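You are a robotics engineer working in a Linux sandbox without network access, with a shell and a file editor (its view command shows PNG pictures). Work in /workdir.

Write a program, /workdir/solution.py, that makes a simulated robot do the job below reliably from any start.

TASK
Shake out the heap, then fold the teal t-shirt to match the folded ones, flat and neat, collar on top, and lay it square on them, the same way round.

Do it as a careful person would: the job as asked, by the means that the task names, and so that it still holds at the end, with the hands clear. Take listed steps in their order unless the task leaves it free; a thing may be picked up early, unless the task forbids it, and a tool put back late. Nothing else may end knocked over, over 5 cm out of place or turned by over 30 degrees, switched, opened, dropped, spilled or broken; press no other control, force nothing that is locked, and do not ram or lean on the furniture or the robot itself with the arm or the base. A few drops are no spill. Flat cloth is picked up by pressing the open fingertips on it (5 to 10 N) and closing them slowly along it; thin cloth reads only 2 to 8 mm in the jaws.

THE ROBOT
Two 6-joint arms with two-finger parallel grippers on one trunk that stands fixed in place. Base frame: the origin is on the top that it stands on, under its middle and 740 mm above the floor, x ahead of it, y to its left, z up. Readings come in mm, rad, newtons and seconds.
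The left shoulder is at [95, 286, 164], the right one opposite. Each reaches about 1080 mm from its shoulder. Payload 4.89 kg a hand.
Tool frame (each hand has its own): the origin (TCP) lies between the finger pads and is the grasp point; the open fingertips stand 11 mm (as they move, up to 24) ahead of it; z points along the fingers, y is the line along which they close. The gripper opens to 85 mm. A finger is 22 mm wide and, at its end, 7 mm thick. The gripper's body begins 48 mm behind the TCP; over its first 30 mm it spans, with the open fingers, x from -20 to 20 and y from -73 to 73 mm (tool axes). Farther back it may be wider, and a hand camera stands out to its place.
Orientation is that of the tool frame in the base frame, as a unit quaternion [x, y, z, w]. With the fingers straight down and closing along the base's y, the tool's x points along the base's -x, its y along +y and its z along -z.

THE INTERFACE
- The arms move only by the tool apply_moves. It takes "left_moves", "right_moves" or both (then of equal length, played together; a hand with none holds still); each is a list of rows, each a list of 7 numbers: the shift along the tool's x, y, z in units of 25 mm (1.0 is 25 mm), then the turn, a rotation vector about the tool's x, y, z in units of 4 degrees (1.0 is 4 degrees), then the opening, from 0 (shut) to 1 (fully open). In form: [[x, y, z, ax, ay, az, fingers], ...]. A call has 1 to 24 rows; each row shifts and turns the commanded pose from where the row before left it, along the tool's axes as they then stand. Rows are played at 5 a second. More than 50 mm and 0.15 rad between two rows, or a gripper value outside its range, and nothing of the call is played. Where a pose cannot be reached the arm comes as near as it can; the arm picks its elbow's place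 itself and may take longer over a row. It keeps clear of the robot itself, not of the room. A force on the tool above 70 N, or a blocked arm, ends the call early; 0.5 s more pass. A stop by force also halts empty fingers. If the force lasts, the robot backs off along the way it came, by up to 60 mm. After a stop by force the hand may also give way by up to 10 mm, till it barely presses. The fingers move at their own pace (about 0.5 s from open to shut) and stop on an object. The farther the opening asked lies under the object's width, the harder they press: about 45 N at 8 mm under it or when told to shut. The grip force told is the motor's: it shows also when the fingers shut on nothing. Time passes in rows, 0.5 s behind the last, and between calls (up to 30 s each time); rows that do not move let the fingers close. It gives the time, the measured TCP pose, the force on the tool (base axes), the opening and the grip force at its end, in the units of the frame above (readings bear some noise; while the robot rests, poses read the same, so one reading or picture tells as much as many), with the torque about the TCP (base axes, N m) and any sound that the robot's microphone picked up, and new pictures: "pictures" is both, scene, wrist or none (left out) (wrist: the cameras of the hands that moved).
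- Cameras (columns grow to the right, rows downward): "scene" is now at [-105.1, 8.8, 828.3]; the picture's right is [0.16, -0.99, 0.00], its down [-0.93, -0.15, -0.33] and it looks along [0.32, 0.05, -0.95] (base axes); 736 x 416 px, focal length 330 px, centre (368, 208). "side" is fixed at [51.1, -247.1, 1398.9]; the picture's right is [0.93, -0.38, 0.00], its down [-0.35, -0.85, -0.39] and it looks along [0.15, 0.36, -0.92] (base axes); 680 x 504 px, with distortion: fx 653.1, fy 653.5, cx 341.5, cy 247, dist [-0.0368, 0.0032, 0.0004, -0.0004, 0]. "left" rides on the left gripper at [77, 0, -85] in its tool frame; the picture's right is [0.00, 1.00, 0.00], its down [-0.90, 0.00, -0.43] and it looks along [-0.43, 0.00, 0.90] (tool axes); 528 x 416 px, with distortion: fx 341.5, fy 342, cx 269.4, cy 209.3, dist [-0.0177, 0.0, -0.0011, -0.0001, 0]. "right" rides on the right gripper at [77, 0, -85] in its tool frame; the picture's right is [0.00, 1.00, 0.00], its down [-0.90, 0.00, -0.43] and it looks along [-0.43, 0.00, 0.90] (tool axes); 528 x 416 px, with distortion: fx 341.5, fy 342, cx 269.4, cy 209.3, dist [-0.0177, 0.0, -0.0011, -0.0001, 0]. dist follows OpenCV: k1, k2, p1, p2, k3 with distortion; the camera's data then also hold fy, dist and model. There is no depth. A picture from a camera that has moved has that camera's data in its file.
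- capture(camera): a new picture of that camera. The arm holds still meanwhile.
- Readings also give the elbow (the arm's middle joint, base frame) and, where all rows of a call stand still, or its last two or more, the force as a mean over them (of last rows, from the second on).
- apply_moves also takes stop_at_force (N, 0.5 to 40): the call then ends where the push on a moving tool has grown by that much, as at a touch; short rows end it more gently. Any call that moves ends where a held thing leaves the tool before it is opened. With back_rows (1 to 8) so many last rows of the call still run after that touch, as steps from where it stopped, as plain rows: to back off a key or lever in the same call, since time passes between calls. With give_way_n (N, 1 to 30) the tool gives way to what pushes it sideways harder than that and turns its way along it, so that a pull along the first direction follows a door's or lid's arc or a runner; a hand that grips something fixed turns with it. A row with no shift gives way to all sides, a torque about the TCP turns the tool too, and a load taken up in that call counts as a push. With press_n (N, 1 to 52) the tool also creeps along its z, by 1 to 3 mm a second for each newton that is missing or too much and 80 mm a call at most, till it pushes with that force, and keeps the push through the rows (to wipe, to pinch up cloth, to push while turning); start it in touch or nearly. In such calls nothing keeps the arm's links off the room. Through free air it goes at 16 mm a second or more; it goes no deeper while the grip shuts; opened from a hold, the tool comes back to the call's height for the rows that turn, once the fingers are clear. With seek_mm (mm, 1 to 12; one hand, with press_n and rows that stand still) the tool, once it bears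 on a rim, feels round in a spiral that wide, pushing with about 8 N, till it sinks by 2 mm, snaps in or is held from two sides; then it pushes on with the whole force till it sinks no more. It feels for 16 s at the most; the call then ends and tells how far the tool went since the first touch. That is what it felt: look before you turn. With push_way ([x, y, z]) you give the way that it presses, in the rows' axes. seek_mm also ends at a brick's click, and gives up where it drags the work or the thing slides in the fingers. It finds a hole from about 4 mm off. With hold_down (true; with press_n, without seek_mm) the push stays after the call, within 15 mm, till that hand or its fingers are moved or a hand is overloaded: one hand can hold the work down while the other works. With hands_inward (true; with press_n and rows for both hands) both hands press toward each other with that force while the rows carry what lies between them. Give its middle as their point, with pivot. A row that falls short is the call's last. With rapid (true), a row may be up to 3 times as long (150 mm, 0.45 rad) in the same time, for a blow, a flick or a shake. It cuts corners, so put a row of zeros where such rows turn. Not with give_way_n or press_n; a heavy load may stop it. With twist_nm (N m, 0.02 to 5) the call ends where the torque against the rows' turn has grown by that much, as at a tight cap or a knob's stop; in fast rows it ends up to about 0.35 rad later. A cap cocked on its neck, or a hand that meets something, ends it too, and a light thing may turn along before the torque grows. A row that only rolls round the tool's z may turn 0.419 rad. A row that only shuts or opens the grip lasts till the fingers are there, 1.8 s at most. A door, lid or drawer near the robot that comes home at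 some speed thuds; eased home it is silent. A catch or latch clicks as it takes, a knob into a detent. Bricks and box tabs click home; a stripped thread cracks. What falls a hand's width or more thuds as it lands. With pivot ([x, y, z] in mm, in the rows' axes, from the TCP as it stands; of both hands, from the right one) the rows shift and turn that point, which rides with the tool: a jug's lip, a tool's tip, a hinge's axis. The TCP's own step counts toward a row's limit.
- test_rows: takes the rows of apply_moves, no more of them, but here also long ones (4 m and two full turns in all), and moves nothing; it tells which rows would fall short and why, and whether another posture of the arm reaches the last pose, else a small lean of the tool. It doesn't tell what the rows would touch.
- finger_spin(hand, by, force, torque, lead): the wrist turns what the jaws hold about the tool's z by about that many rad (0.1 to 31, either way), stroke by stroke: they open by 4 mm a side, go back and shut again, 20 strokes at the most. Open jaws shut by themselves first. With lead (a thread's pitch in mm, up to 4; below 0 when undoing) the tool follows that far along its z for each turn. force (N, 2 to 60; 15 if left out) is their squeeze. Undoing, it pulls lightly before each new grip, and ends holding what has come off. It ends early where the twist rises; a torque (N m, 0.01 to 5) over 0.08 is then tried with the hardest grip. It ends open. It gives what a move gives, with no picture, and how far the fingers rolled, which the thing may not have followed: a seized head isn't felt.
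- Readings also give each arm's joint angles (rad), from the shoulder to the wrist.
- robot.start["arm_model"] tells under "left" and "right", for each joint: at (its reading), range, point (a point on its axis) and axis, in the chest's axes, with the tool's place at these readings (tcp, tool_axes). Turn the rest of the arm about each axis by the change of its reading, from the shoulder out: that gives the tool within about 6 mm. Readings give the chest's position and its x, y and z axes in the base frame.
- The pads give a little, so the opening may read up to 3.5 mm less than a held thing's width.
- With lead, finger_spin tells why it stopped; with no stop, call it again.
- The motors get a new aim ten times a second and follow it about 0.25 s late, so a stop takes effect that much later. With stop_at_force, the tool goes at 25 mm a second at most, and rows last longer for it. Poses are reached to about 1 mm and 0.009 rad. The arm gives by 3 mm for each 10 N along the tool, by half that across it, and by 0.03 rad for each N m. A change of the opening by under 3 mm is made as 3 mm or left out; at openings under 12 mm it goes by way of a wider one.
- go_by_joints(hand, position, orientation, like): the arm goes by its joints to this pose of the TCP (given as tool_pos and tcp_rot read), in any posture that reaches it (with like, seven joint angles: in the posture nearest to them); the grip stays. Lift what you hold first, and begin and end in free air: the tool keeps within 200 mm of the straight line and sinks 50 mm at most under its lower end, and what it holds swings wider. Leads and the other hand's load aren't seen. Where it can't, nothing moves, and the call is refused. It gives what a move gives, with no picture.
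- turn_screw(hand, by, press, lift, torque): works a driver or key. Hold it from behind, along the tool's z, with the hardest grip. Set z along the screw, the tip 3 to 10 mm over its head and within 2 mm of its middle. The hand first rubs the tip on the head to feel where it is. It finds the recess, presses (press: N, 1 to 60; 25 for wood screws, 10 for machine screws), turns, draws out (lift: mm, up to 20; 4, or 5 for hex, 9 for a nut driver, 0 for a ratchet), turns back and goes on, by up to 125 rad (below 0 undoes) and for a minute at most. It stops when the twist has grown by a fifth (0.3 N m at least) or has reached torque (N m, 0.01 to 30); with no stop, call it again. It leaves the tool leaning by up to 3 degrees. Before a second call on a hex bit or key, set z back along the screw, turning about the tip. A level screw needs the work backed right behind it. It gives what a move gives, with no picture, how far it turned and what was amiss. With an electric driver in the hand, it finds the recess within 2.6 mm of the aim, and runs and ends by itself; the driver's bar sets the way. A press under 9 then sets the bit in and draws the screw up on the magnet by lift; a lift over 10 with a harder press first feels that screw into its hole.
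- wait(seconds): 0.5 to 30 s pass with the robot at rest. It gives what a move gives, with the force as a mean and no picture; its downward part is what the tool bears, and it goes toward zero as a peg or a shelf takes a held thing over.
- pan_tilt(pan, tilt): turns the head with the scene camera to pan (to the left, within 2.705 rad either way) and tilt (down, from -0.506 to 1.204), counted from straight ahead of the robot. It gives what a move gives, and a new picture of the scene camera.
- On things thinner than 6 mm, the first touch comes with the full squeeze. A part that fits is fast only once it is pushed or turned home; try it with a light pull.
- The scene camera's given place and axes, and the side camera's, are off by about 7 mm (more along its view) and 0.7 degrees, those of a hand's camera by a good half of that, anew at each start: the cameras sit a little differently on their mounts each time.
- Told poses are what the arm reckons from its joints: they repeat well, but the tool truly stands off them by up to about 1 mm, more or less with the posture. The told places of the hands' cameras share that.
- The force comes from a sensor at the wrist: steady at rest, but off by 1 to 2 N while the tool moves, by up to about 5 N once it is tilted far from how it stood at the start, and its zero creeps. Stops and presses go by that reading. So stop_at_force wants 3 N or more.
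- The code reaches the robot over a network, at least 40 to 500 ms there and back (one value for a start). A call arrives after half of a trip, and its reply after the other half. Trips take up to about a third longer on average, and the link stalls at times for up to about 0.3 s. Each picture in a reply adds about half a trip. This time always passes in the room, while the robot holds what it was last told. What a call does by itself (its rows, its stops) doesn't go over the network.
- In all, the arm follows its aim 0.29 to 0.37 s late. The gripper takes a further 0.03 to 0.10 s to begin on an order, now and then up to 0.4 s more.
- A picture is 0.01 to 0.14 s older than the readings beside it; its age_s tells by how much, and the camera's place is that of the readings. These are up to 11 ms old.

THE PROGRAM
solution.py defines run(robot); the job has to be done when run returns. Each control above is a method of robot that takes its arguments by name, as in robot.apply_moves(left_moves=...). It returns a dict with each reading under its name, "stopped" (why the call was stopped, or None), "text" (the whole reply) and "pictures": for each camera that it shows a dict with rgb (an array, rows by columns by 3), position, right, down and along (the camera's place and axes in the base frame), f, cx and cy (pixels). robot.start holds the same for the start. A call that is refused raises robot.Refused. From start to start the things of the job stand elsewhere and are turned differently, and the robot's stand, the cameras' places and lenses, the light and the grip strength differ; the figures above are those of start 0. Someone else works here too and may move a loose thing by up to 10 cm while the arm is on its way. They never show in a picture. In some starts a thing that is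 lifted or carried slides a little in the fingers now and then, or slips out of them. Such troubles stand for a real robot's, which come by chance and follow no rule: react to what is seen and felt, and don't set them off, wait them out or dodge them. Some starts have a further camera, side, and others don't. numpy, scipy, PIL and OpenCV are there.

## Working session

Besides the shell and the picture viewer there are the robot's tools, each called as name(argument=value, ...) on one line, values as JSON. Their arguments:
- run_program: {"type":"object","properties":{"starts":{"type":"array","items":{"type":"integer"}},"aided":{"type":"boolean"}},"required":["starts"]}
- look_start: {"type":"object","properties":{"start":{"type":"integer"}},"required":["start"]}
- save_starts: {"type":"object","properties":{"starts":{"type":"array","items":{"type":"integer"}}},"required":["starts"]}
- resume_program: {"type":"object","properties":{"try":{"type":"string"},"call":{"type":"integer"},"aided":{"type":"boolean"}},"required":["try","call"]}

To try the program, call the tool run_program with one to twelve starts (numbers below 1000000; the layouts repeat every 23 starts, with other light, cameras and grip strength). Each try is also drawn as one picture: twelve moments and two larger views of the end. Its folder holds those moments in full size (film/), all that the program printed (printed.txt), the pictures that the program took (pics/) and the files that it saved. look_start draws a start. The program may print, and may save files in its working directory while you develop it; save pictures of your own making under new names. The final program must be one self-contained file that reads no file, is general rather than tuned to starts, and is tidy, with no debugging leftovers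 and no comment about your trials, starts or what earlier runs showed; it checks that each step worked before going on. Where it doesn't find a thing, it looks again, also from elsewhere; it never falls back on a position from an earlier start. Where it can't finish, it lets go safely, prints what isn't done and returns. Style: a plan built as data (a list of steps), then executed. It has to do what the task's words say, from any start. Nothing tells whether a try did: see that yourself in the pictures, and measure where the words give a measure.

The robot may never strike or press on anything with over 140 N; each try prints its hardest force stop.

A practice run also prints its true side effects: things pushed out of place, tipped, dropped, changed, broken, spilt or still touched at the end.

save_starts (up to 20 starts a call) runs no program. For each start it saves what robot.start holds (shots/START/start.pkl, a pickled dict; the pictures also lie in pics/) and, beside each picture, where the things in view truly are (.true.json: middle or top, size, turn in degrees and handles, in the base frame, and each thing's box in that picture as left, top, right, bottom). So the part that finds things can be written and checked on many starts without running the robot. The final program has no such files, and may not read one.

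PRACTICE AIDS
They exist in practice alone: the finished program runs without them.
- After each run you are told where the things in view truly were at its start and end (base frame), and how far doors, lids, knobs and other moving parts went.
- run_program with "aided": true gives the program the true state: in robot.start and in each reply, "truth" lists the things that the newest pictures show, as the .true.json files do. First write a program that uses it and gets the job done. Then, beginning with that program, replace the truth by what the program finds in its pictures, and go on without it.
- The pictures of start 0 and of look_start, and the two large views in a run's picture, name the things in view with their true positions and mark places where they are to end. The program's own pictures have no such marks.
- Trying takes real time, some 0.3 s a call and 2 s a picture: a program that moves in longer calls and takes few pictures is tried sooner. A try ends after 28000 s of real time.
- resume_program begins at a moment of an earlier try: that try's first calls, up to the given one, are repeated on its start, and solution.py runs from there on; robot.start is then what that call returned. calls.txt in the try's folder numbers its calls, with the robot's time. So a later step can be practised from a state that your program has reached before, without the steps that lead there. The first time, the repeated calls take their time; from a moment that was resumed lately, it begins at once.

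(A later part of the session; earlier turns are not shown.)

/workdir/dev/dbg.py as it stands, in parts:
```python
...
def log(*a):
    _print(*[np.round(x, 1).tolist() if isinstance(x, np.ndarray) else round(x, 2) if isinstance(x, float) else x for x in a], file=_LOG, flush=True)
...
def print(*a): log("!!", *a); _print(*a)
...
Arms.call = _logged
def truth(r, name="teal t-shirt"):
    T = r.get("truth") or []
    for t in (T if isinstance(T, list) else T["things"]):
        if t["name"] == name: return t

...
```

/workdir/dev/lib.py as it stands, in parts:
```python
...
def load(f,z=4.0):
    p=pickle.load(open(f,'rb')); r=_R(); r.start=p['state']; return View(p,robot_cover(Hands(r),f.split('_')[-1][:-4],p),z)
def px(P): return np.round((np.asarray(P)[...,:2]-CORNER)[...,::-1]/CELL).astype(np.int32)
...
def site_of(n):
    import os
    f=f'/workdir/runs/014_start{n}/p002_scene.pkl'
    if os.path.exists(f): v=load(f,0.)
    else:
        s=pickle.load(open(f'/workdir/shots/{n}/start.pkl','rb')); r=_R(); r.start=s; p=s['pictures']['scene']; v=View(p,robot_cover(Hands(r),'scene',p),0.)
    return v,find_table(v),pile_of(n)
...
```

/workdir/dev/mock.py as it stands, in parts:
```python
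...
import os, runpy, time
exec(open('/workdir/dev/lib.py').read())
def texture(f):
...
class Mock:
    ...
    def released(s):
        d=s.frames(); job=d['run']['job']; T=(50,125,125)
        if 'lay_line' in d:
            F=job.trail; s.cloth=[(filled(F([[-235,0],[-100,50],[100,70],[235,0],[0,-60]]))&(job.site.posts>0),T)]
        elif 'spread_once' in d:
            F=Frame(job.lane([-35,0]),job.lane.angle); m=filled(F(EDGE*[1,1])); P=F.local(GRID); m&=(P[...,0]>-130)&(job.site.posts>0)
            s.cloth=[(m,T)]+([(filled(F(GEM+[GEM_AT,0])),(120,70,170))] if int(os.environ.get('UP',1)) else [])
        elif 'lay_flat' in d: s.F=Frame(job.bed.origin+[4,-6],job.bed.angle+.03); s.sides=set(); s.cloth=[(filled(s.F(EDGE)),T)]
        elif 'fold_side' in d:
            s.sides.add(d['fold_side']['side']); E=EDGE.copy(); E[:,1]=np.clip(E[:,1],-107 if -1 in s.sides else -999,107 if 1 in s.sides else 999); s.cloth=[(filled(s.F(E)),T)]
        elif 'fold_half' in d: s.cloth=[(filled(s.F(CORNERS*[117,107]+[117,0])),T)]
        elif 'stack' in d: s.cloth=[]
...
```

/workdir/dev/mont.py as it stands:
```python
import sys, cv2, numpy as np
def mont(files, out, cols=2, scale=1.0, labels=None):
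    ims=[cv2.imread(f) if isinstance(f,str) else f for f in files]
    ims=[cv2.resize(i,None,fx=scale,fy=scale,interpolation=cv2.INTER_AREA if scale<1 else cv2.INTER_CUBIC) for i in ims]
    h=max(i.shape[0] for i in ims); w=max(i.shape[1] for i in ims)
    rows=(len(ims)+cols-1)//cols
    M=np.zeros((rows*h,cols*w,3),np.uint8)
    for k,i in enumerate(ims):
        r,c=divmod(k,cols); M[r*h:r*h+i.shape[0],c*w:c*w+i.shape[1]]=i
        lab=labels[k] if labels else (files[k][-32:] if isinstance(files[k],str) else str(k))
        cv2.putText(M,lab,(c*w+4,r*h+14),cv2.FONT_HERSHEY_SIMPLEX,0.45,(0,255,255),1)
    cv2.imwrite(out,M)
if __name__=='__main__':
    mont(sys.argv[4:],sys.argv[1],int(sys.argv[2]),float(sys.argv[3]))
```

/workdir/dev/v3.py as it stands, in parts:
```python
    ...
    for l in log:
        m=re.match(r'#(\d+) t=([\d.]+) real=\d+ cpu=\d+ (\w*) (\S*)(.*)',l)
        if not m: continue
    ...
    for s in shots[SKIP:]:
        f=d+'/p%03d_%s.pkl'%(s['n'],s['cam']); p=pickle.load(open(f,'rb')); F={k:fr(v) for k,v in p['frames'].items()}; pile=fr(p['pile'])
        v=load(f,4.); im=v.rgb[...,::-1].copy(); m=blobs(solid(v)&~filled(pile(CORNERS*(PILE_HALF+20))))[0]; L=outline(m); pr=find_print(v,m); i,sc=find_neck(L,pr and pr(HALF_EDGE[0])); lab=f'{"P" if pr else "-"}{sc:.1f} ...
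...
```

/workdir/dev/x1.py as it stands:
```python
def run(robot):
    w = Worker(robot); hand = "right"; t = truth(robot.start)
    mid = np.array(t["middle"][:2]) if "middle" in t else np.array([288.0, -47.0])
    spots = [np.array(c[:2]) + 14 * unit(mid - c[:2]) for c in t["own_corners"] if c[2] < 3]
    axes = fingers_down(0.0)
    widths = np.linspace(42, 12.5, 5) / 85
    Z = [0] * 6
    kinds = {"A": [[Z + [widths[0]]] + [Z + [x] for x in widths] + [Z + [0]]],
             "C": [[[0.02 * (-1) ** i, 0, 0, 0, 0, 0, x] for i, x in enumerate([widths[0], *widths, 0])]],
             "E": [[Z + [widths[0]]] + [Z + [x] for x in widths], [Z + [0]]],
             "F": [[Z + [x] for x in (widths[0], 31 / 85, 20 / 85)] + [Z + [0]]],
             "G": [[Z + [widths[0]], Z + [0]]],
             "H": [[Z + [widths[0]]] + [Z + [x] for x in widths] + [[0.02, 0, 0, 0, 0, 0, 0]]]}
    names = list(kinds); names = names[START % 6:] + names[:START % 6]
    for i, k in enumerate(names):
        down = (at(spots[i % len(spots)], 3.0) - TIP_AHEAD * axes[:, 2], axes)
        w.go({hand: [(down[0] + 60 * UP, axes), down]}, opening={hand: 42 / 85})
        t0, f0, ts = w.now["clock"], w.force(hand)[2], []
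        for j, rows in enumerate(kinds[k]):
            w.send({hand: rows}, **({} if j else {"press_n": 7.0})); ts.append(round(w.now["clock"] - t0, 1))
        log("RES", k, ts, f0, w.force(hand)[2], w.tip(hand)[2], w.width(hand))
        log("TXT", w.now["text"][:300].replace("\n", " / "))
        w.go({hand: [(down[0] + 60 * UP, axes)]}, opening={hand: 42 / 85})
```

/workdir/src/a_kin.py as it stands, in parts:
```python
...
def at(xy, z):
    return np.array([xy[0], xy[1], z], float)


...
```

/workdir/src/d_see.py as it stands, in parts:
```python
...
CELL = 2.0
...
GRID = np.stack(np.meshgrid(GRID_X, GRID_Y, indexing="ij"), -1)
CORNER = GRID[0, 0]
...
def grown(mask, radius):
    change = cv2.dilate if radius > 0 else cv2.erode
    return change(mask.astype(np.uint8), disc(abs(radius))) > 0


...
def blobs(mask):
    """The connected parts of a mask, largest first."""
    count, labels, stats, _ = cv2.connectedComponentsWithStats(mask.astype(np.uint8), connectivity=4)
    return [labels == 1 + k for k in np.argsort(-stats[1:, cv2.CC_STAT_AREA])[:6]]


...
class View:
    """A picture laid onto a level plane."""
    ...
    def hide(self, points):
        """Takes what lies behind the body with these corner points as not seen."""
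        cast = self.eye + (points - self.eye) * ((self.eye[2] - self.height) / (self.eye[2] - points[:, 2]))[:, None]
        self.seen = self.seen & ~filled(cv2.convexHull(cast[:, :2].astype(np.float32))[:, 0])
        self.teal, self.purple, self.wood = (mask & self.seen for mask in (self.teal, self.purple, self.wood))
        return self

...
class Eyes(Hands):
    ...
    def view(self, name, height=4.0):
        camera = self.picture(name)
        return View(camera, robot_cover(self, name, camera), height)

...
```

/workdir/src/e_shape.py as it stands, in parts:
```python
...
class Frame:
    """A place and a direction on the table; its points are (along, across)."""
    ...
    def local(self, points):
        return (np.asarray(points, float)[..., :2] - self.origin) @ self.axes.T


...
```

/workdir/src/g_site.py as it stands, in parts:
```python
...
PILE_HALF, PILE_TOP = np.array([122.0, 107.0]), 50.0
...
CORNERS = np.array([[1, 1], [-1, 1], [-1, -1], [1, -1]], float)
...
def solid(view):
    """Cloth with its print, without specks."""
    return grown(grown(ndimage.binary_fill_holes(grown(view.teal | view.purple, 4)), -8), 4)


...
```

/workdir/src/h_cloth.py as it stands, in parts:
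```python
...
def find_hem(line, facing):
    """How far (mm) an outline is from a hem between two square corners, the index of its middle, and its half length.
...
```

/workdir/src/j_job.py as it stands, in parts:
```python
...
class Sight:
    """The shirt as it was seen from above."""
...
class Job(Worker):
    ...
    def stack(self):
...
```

View /workdir/dev/b.png

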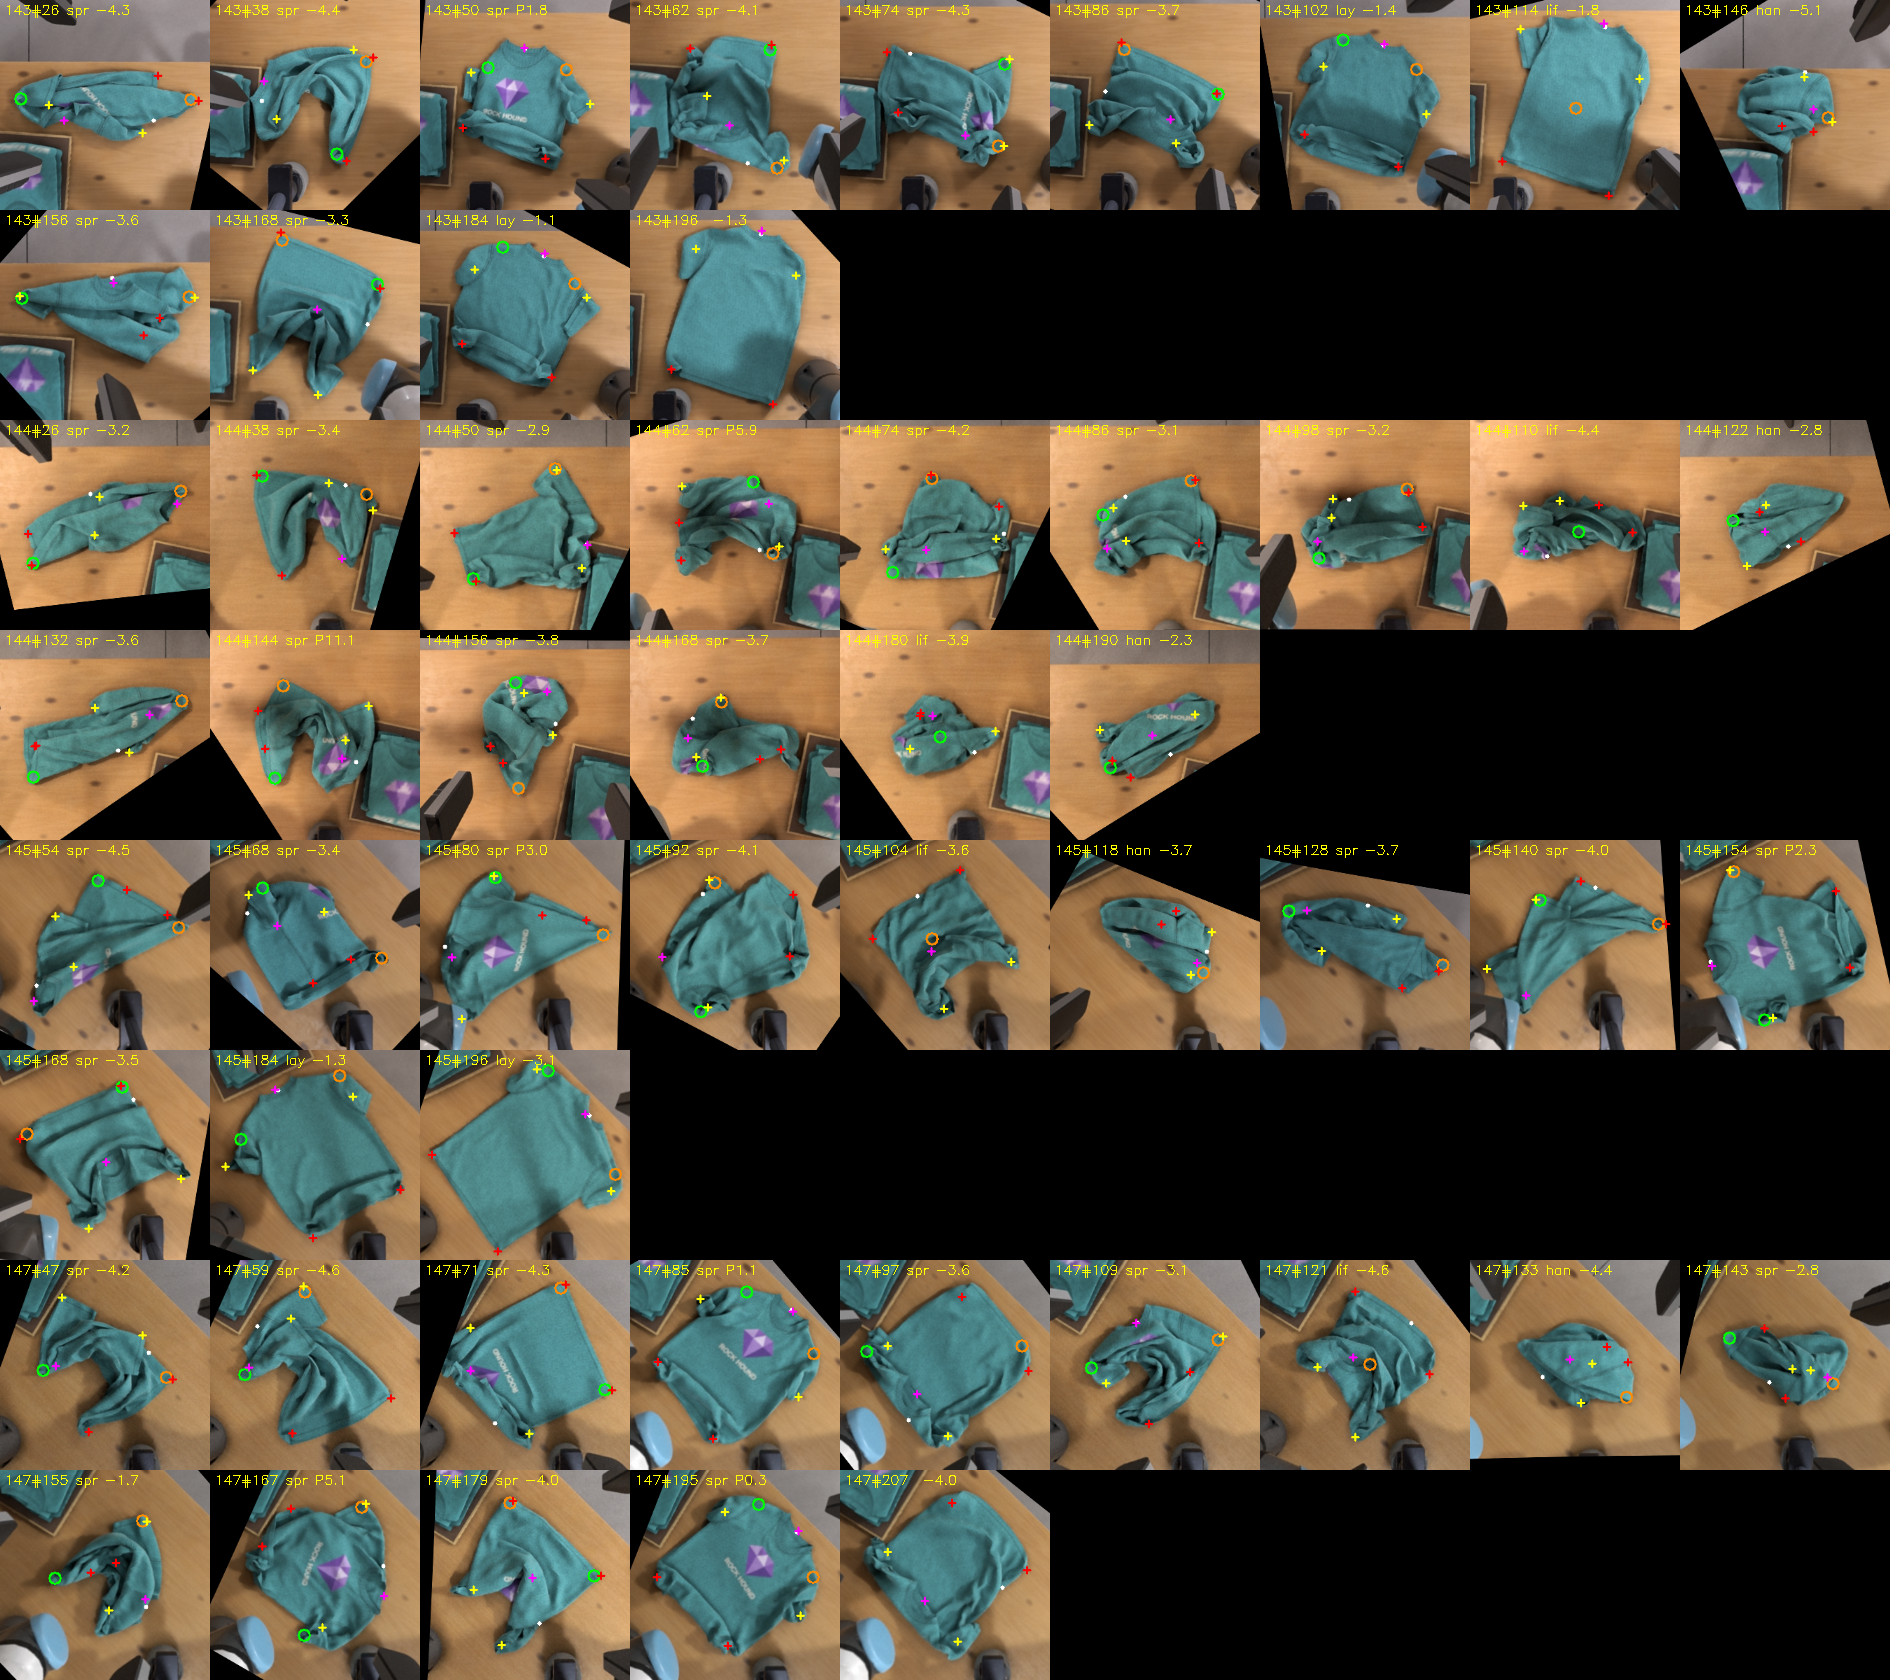

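View /workdir/dev/a.png

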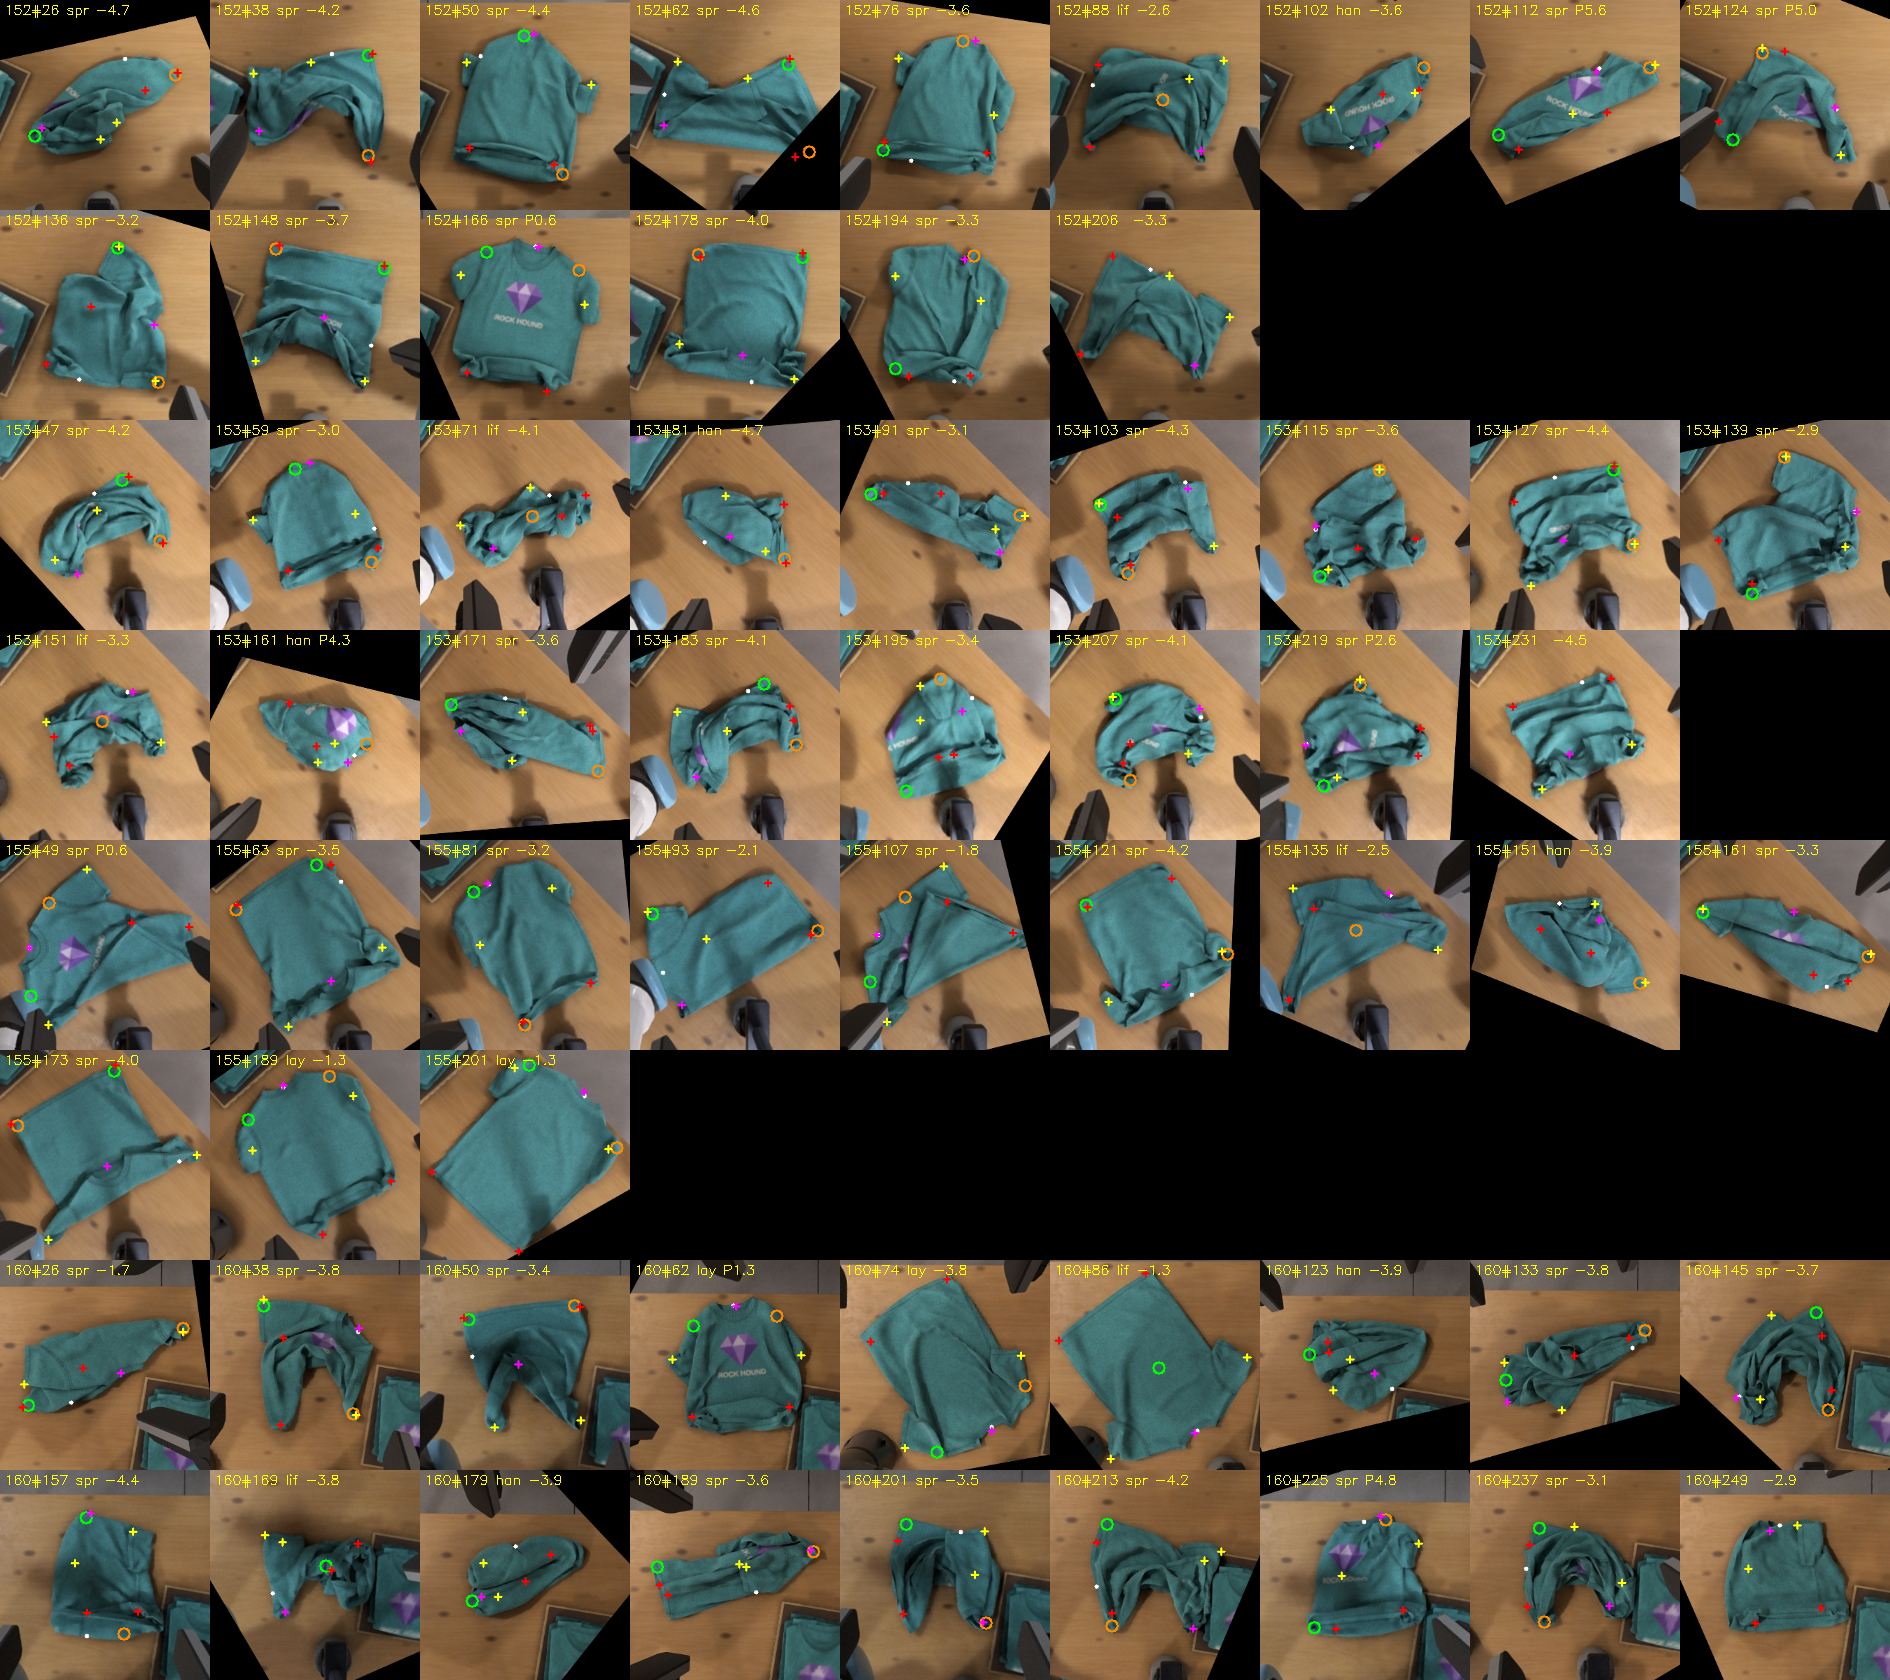

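```bash
cd /workdir; ls runs | sed 's/_.*//' | uniq -c | tr '\n' ' '; echo; sed -n 20,75p runs/023_start140/log.txt | cut -c1-230; for r in 019 020 021 022; do echo $r; grep -h -c "spread_once hung" runs/${r}_*/log.txt | tr '\n' ' '; grep -h -c "truth" runs/${r}_*/log.txt | tr '\n' ' '; done
```

```text
      1 003       3 004       8 005       5 006       5 007       6 008      12 009       1 010       1 011      12 012       6 013      12 014      12 015      12 016      12 017       1 018       1 019       1 020       1 021      12 022      12 023       1 024       4 025 
#13 t=58.3 real=485 cpu=47  grip<put<lay_line<lift_heap | r [217, 238, 25] F[0.6, 0.3, 0.7] w33.6
#14 t=59.4 real=495 cpu=47  put<lay_line<lift_heap | r [221, 264, 90] F[-0.7, -0.4, -0.7] w33.6
#15 t=62.4 real=502 cpu=47  travel<look<see<make_room | l [228, 8, 384] F[-1.3, -1.3, -0.1] w85.1 | r [502, -470, 279] F[0.2, 0.8, -0.9] w85.1
#16 t=62.4 real=503 cpu=47 left look<see<make_room
     truth [[157.0, 71.0, 6.0], [190.0, 149.0, 25.0], [261.0, 65.0, 45.0], [154.0, -2.0, 1.0]] neck [213.0, -1.0, 23.0] open 0.23 top 62.0
#17 t=64.5 real=505 cpu=47  travel<look<locate_pile<move_board<make_room | l [456, 335, 506] F[-1.4, -1.4, 0.1] w85.1 | r [499, -469, 278] F[0.0, 0.1, -1.0] w85.1
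#18 t=64.5 real=506 cpu=47 left look<locate_pile<move_board<make_room
     truth [[157.0, 71.0, 6.0], [190.0, 149.0, 25.0], [261.0, 65.0, 45.0], [154.0, -2.0, 1.0]] neck [213.0, -1.0, 23.0] open 0.23 top 62.0
     measure_pile ([427.0, 330.0], np.float64(300.3))
#19 t=66.8 real=510 cpu=47  travel<push<move_board<make_room | l [298, 257, 119] F[0.7, -1.2, -0.2] w85.1 | r [231, -771, 307] F[0.6, 0.1, -0.2] w85.1
#20 t=67.9 real=511 cpu=47  push<move_board<make_room | l [297, 254, 62] F[0.0, -1.0, 0.4] w85.1
#21 t=71.4 real=514 cpu=48  push<move_board<make_room | l [298, 255, -7] F[-0.1, -0.7, 0.5] w85.1
#22 t=77.6 real=522 cpu=48  push<move_board<make_room | l [417, 324, -7] F[-3.4, -2.7, 1.3] w85.1
#23 t=78.9 real=524 cpu=48  push<move_board<make_room | l [391, 308, 119] F[0.4, -0.9, -0.3] w85.1
#24 t=81.2 real=526 cpu=48  travel<look<locate_pile<move_board<make_room | l [566, 353, 412] F[-0.2, -2.2, -0.9] w85.1 | r [500, -471, 278] F[-0.3, -0.2, 0.0] w85.1
#25 t=81.2 real=526 cpu=48 left look<locate_pile<move_board<make_room
     truth [[157.0, 71.0, 6.0], [190.0, 149.0, 25.0], [261.0, 65.0, 45.0], [154.0, -2.0, 1.0]] neck [213.0, -1.0, 23.0] open 0.23 top 62.0
     measure_pile ([530.0, 385.0], np.float64(301.0))
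     move_board goal [530. 392.] now [530. 385.] 301.0 home 300.3
     choose_lane (array([258., 118.]), 30)
     choose_bed (array([300.,  82.]), -50)
     choose_trail (array([270.,  34.]), 75)
#26 t=105.3 real=568 cpu=69  travel<approach<pinch<hang_by_tip | l [231, 771, 308] F[-1.0, -0.9, 0.2] w85.1 | r [155, -8, 44] F[-0.1, 0.3, -0.1] w42.1
#27 t=106.2 real=573 cpu=69  approach<pinch<hang_by_tip | r [156, -7, 3] F[-0.3, -0.1, 0.7] w42.1
#28 t=108.9 real=606 cpu=69  squeeze<pinch<hang_by_tip | r [157, -6, 5] F[1.5, 1.7, 7.3] w3.2
#29 t=111.1 real=643 cpu=69  lay_line<hang_by_tip | r [201, -219, 589] F[-0.6, 0.4, -1.1] w3.2
#30 t=114.2 real=671 cpu=69  shake<lay_line<hang_by_tip | r [203, -219, 588] F[0.2, 0.3, -1.6] w3.2
#31 t=117.5 real=708 cpu=69  put<lay_line<hang_by_tip | r [331, 262, 26] F[-0.3, 0.1, -0.5] w3.2
#32 t=118.5 real=718 cpu=69  grip<put<lay_line<hang_by_tip | r [331, 262, 26] F[0.2, 0.3, -0.8] w34.0
#33 t=119.6 real=722 cpu=69  put<lay_line<hang_by_tip | r [337, 285, 90] F[-0.4, 1.2, -0.1] w34.0
#34 t=121.6 real=725 cpu=69  travel<look<see<spread_out | l [500, 470, 278] F[-1.0, -0.6, -0.4] w85.1 | r [241, 49, 426] F[0.4, 0.3, -0.5] w85.1
#35 t=121.6 real=726 cpu=69 right look<see<spread_out
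     truth [[289.0, 51.0, 2.0], [156.0, -158.0, 2.0], [291.0, -157.0, 1.0], [325.0, 268.0, 7.0]] neck [329.0, 34.0, 3.0] open 0.4 top 57.0
     find_neck [161. -22.] misfit 4.0 expected False area 69
     find_hem [162. -12.] misfit 9.5 half 162
     find_neck [161. -22.] misfit 4.0 expected False area 69
     find_neck [161. -22.] misfit 4.0 expected False area 69
     plan_lift ([[318.0, 273.0], [156.0, -159.0]], (None, True))
#36 t=125.4 real=730 cpu=70  travel<approach<pinch<take<spread_once<spread_out | l [319, 273, 43] F[0.0, -0.8, 0.2] w42.3 | r [153, -158, 44] F[-0.1, 0.1, -0.6] w42.1
#37 t=126.3 real=735 cpu=70  approach<pinch<take<spread_once<spread_out | l [318, 274, 3] F[-0.5, -1.4, 0.5] w42.3 | r [156, -158, 4] F[-1.8, -0.3, 4.2] w42.1
#38 t=133.8 real=805 cpu=70  squeeze<pinch<take<spread_once<spread_out | l [319, 273, 4] F[-3.3, -1.4, 14.8] w2.8 | r [157, -157, 6] F[1.1, 1.0, 6.9] w4.4
#39 t=136.6 real=831 cpu=70  hang<spread_once<spread_out | l [260, 376, 519] F[-1.4, -0.6, -0.4] w2.3 | r [484, -10, 514] F[-0.6, 0.0, -1.2] w3.9
#40 t=139.7 real=849 cpu=70  hang<spread_once<spread_out | l [234, 418, 520] F[0.2, -1.8, -0.1] w2.3 | r [507, -53, 518] F[-1.5, 2.1, -1.0] w3.9 STOP stopped in row 6 (right hand): the force on the tool changed by as muc
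#41 t=142.8 real=869 cpu=70  shake<hang<spread_once<spread_out | l [239, 410, 520] F[-1.2, -2.0, -0.2] w2.3 | r [502, -45, 518] F[-1.4, 1.0, -1.2] w3.9
     hang 272
#42 t=145.5 real=888 cpu=70  lay<spread_once<spread_out | l [416, 515, 521] F[-0.4, -2.0, -0.1] w2.8 | r [680, 57, 520] F[-0.9, 1.3, -0.1] w3.9
#43 t=150.2 real=923 cpu=70  put<lay<spread_once<spread_out | l [4, 238, 20] F[1.5, -1.1, 0.1] w2.8 | r [236, -161, 19] F[-0.5, 0.1, -0.6] w3.2
#44 t=152.1 real=936 cpu=70  grip<put<lay<spread_once<spread_out | l [4, 239, 19] F[0.9, -1.2, 0.4] w33.6 | r [236, -161, 19] F[-0.8, 0.3, -0.4] w34.0
#45 t=154.0 real=943 cpu=70  put<lay<spread_once<spread_out | l [-17, 225, 85] F[0.0, -1.2, 0.1] w33.6 | r [213, -174, 84] F[-0.7, 0.5, -0.8] w34.0
     spread_once hung far tips 272 toil 3
#46 t=156.3 real=944 cpu=70  travel<look<see<spread_out | l [264, 158, 554] F[-1.4, 0.2, 1.3] w85.1 | r [499, -471, 277] F[-0.2, 0.0, -1.1] w84.9
#47 t=156.3 real=945 cpu=70 left look<see<spread_out
     truth [[268.0, 61.0, 2.0], [235.0, -164.0, 10.0], [472.0, 96.0, 1.0], [-9.0, 243.0, 4.0]] neck [265.0, 292.0, 2.0] open 0.64 top 28.0
#48 t=161.0 real=948 cpu=70  travel<look<see<spread_out | l [-2, 259, 263] F[-0.4, -1.3, 1.3] w85.1 | r [500, -471, 277] F[-0.2, 0.0, -0.4] w84.9
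#49 t=161.0 real=949 cpu=70 left look<see<spread_out
     truth [[268.0, 61.0, 2.0], [235.0, -164.0, 10.0], [472.0, 96.0, 1.0], [-9.0, 243.0, 4.0]] neck [265.0, 292.0, 2.0] open 0.64 top 28.0
019
0 17 020
0 17 021
0 13 022
0 0 0 0 0 0 0 0 0 0 0 0 25 18 18 16 20 22 23 22 24 24 27 19 
```

```bash
cd /workdir; cut -c1-150 runs/022_start115/log.txt 2>/dev/null | sed -n 28,50p; ls -d runs/022* | head -3; grep -h -c "^     hang" runs/022_*/log.txt | tr '\n' ' '
```

```text
#20 t=63.9 real=386 cpu=22  lay_line<hang_by_tip | r [201, -232, 588] F[0.1, 0.5, -0.8] w4.2
#21 t=67.0 real=409 cpu=22  shake<lay_line<hang_by_tip | r [201, -232, 589] F[0.3, 0.0, -1.0] w4.2
#22 t=70.5 real=442 cpu=22  put<lay_line<hang_by_tip | r [329, 249, 26] F[-0.1, -0.1, -0.2] w4.2
#23 t=71.5 real=451 cpu=22  grip<put<lay_line<hang_by_tip | r [330, 249, 26] F[0.0, 0.2, -0.4] w33.8
#24 t=72.6 real=458 cpu=22  put<lay_line<hang_by_tip | r [337, 274, 91] F[0.2, 0.2, -0.3] w33.8
#25 t=74.6 real=464 cpu=22  travel<look<see<spread_out | l [500, 470, 278] F[-0.6, 0.7, 0.1] w85.1 | r [297, 23, 390] F[0.5, 0.7, -1.0] w85.1
#26 t=74.6 real=465 cpu=22 right look<see<spread_out
     truth [[280.0, -139.0, 2.0], [175.0, -68.0, 24.0], [286.0, 243.0, 23.0], [303.0, -172.0, 3.0]] neck [386.0, 73.0, 2.0] open 0.38 top 46.0
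     find_neck [206.  -3.] misfit 3.7 expected False area 67
     find_hem [367. -92.] misfit 14.1 half 146
     plan_lift ([[296.0, 246.0], [292.0, -164.0]], (None, True))
#27 t=77.6 real=467 cpu=22  travel<approach<pinch<take<spread_once<spread_out | l [297, 245, 43] F[0.6, 0.7, -0.5] w42.2 | r [292, -166, 45] F[0.2, 0.
#28 t=78.5 real=471 cpu=22  approach<pinch<take<spread_once<spread_out | l [297, 245, 5] F[-0.7, 0.0, 3.9] w42.6 | r [292, -163, 4] F[-0.3, 0.6, 7.3] 
#29 t=86.0 real=563 cpu=22  squeeze<pinch<take<spread_once<spread_out | l [297, 245, 5] F[-1.0, 1.7, 8.8] w4.6 | r [292, -163, 6] F[-0.5, 1.8, 8.4] w2
#30 t=88.9 real=601 cpu=22  hang<spread_once<spread_out | l [294, 317, 517] F[0.2, -0.2, -0.9] w4.6 | r [457, -37, 516] F[0.3, 1.2, -0.9] w2.3
#31 t=92.5 real=647 cpu=22  hang<spread_once<spread_out | l [267, 370, 519] F[1.2, -1.3, -0.1] w4.6 | r [484, -95, 519] F[-0.9, 3.0, -0.3] w2.3 STOP s
#32 t=96.1 real=675 cpu=23  shake<hang<spread_once<spread_out | l [271, 362, 519] F[0.4, -1.3, -0.3] w4.6 | r [480, -86, 519] F[-0.3, 2.1, -0.5] w2.3
     hang 257
#33 t=98.8 real=696 cpu=23  lay<spread_once<spread_out | l [455, 449, 520] F[0.7, -1.6, 0.5] w4.6 | r [666, -4, 520] F[-0.7, 1.5, -0.6] w2.3
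#34 t=102.8 real=728 cpu=23  put<lay<spread_once<spread_out | l [15, 223, 18] F[0.1, -0.9, 1.6] w4.6 | r [209, -193, 19] F[1.0, 0.0, 0.0] w2.3
#35 t=103.9 real=735 cpu=23  grip<put<lay<spread_once<spread_out | l [15, 222, 19] F[0.2, -0.3, 1.4] w34.6 | r [210, -193, 19] F[0.9, 0.1, -0.1] w34.6
#36 t=105.9 real=743 cpu=23  put<lay<spread_once<spread_out | l [-7, 211, 85] F[0.2, -0.3, -0.1] w34.6 | r [186, -205, 85] F[0.7, 0.1, -0.6] w34.6
#37 t=108.3 real=746 cpu=23  travel<look<see<spread_out | l [311, 116, 478] F[-0.4, 0.0, 0.0] w85.1 | r [502, -470, 276] F[0.5, -0.1, -0.6] w85.1
runs/022_start115
runs/022_start116
runs/022_start117
11 6 11 9 11 5 8 0 5 6 11 10 
```

```bash
cd /workdir; cat > dev/states.py <<'EOF'
# builds /tmp/states.pkl: looks after a two-hand spread, with truth and how the shirt hung
exec(open('/workdir/dev/lib.py').read())
import re,os
def fr(t): return None if t is None else Frame(t[:2],t[2])
OUT='/tmp/states.pkl'
S=pickle.load(open(OUT,'rb')) if os.path.exists(OUT) else {}
for pat in sys.argv[1:]:
  for d in sorted(glob.glob('/workdir/runs/'+pat)):
    half=ends=None; last=None; by=None
    for l in open(d+'/log.txt'):
        if l.startswith('     hang '): half=float(l.split()[1])
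        if 'spread_once hung' in l: by=' '.join(l.split()[2:-3])
        m=re.match(r'#(\d+) t=([\d.]+) real=\d+ cpu=\d+ (\w*) (\S*)(.*)',l)
        if not m: continue
        if m[4].startswith('grip<put<lay<'):
            ends=np.array([[int(x),int(y)] for x,y in re.findall(r'\| \w \[(-?\d+), (-?\d+), ',m[5])]); last='bed' if 'lay_flat' in m[4] else 'lane'; by=None
        if m[3] in('left','right') and 'see<' in m[4] and last:
            f=d+'/p%03d_%s.pkl'%(int(m[1]),m[3]); key=os.path.basename(d).replace('_start','_')+'#'+m[1]; where,last=last,None
            if key in S: continue
            p=pickle.load(open(f,'rb')); pile=fr(p['pile']); v=load(f,4.)
            box=np.array([at(c,z) for c in pile(CORNERS*(PILE_HALF+9)) for z in (8,PILE_TOP)]); v.hide(box)
            cloth=blobs(solid(v))[0]; T=p['state'].get('truth') or []
            t=next((t for t in (T if isinstance(T,list) else T['things']) if t['name']=='teal t-shirt'),None)
            S[key]=dict(rgb=cv2.imencode('.png',v.rgb*grown(cloth,60)[...,None])[1],masks={k:np.packbits(getattr(v,k)) for k in('teal','purple','wood','seen')},cloth=np.packbits(cloth),
                        half=half,ends=ends,where=where,by=by,lane=p['frames']['lane'],bed=p['frames']['bed'],pile=p['pile'],truth=t and np.array(t['own_corners']+[t['neck']]))
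pickle.dump(S,open(OUT,'wb')); print(len(S))
EOF
cat >> dev/lib.py <<'EOF'
def states(pat=''):
    import re
    un=lambda b:np.unpackbits(b)[:GRID.shape[0]*GRID.shape[1]].reshape(GRID.shape[:2])>0
    for key,d in pickle.load(open('/tmp/states.pkl','rb')).items():
        if not re.search(pat,key): continue
        v=View.__new__(View); v.rgb=cv2.imdecode(d['rgb'],1)
        for k in d['masks']: setattr(v,k,un(d['masks'][k]))
        d=dict(d,**{k:Frame(d[k][:2],d[k][2]) for k in('lane','bed','pile')})
        yield key,Sight(v,un(d['cloth'])),d
def tile(sight,marks,half=300,scale=0.7,frame=None):
    im=sight.view.rgb[...,::-1].copy()
    for P,col,kind in marks:
        if kind=='o': cv2.circle(im,tuple(px(P).tolist()),8,col,2)
        elif kind=='.': cv2.circle(im,tuple(px(P).tolist()),3,col,-1)
        else: cv2.drawMarker(im,tuple(px(P).tolist()),col,cv2.MARKER_CROSS,11,2)
    C=Frame(0*CORNER,frame.angle if frame else 0); L=C.local(sight.line); C=Frame(C((L.min(0)+L.max(0))/2),C.angle)
    a=np.arange(half,-half,-2/scale); c=((C(np.stack(np.meshgrid(a,a,indexing='ij'),-1))-CORNER)/CELL).astype(np.float32)
    return cv2.remap(im,c[...,1],c[...,0],cv2.INTER_AREA)
def tmarks(T): return [] if T is None else [(P,c,'+') for P,c in zip(T,[(0,0,255),(0,0,255),(0,255,255),(0,255,255),(255,0,255)])]
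EOF
OMP_NUM_THREADS=1 python3 dev/states.py '022_*' '023_*'
cat > /tmp/q50.py <<'EOF'
exec(open('/workdir/dev/lib.py').read())
lo,hi=map(float,sys.argv[1:3]); ims=[];labs=[]
for key,s,d in sorted(((k,s,d) for k,s,d in states() if d['where']=='lane' and lo<=d['half']<hi),key=lambda e:e[2]['half']):
    hm=find_hem(s.line,d['lane'].angle)
    ims.append(tile(s,tmarks(d['truth'])+[(e,(255,255,255),'.') for e in d['ends']],frame=d['lane'],scale=0.62)); labs.append('%s %d h%.1f'%(key[4:],d['half'],hm[0]))
mont(ims,'/workdir/dev/a.png',10,1,labs); print(len(ims))
EOF
python3 /tmp/q50.py 205 300
```

```text
224
113
```

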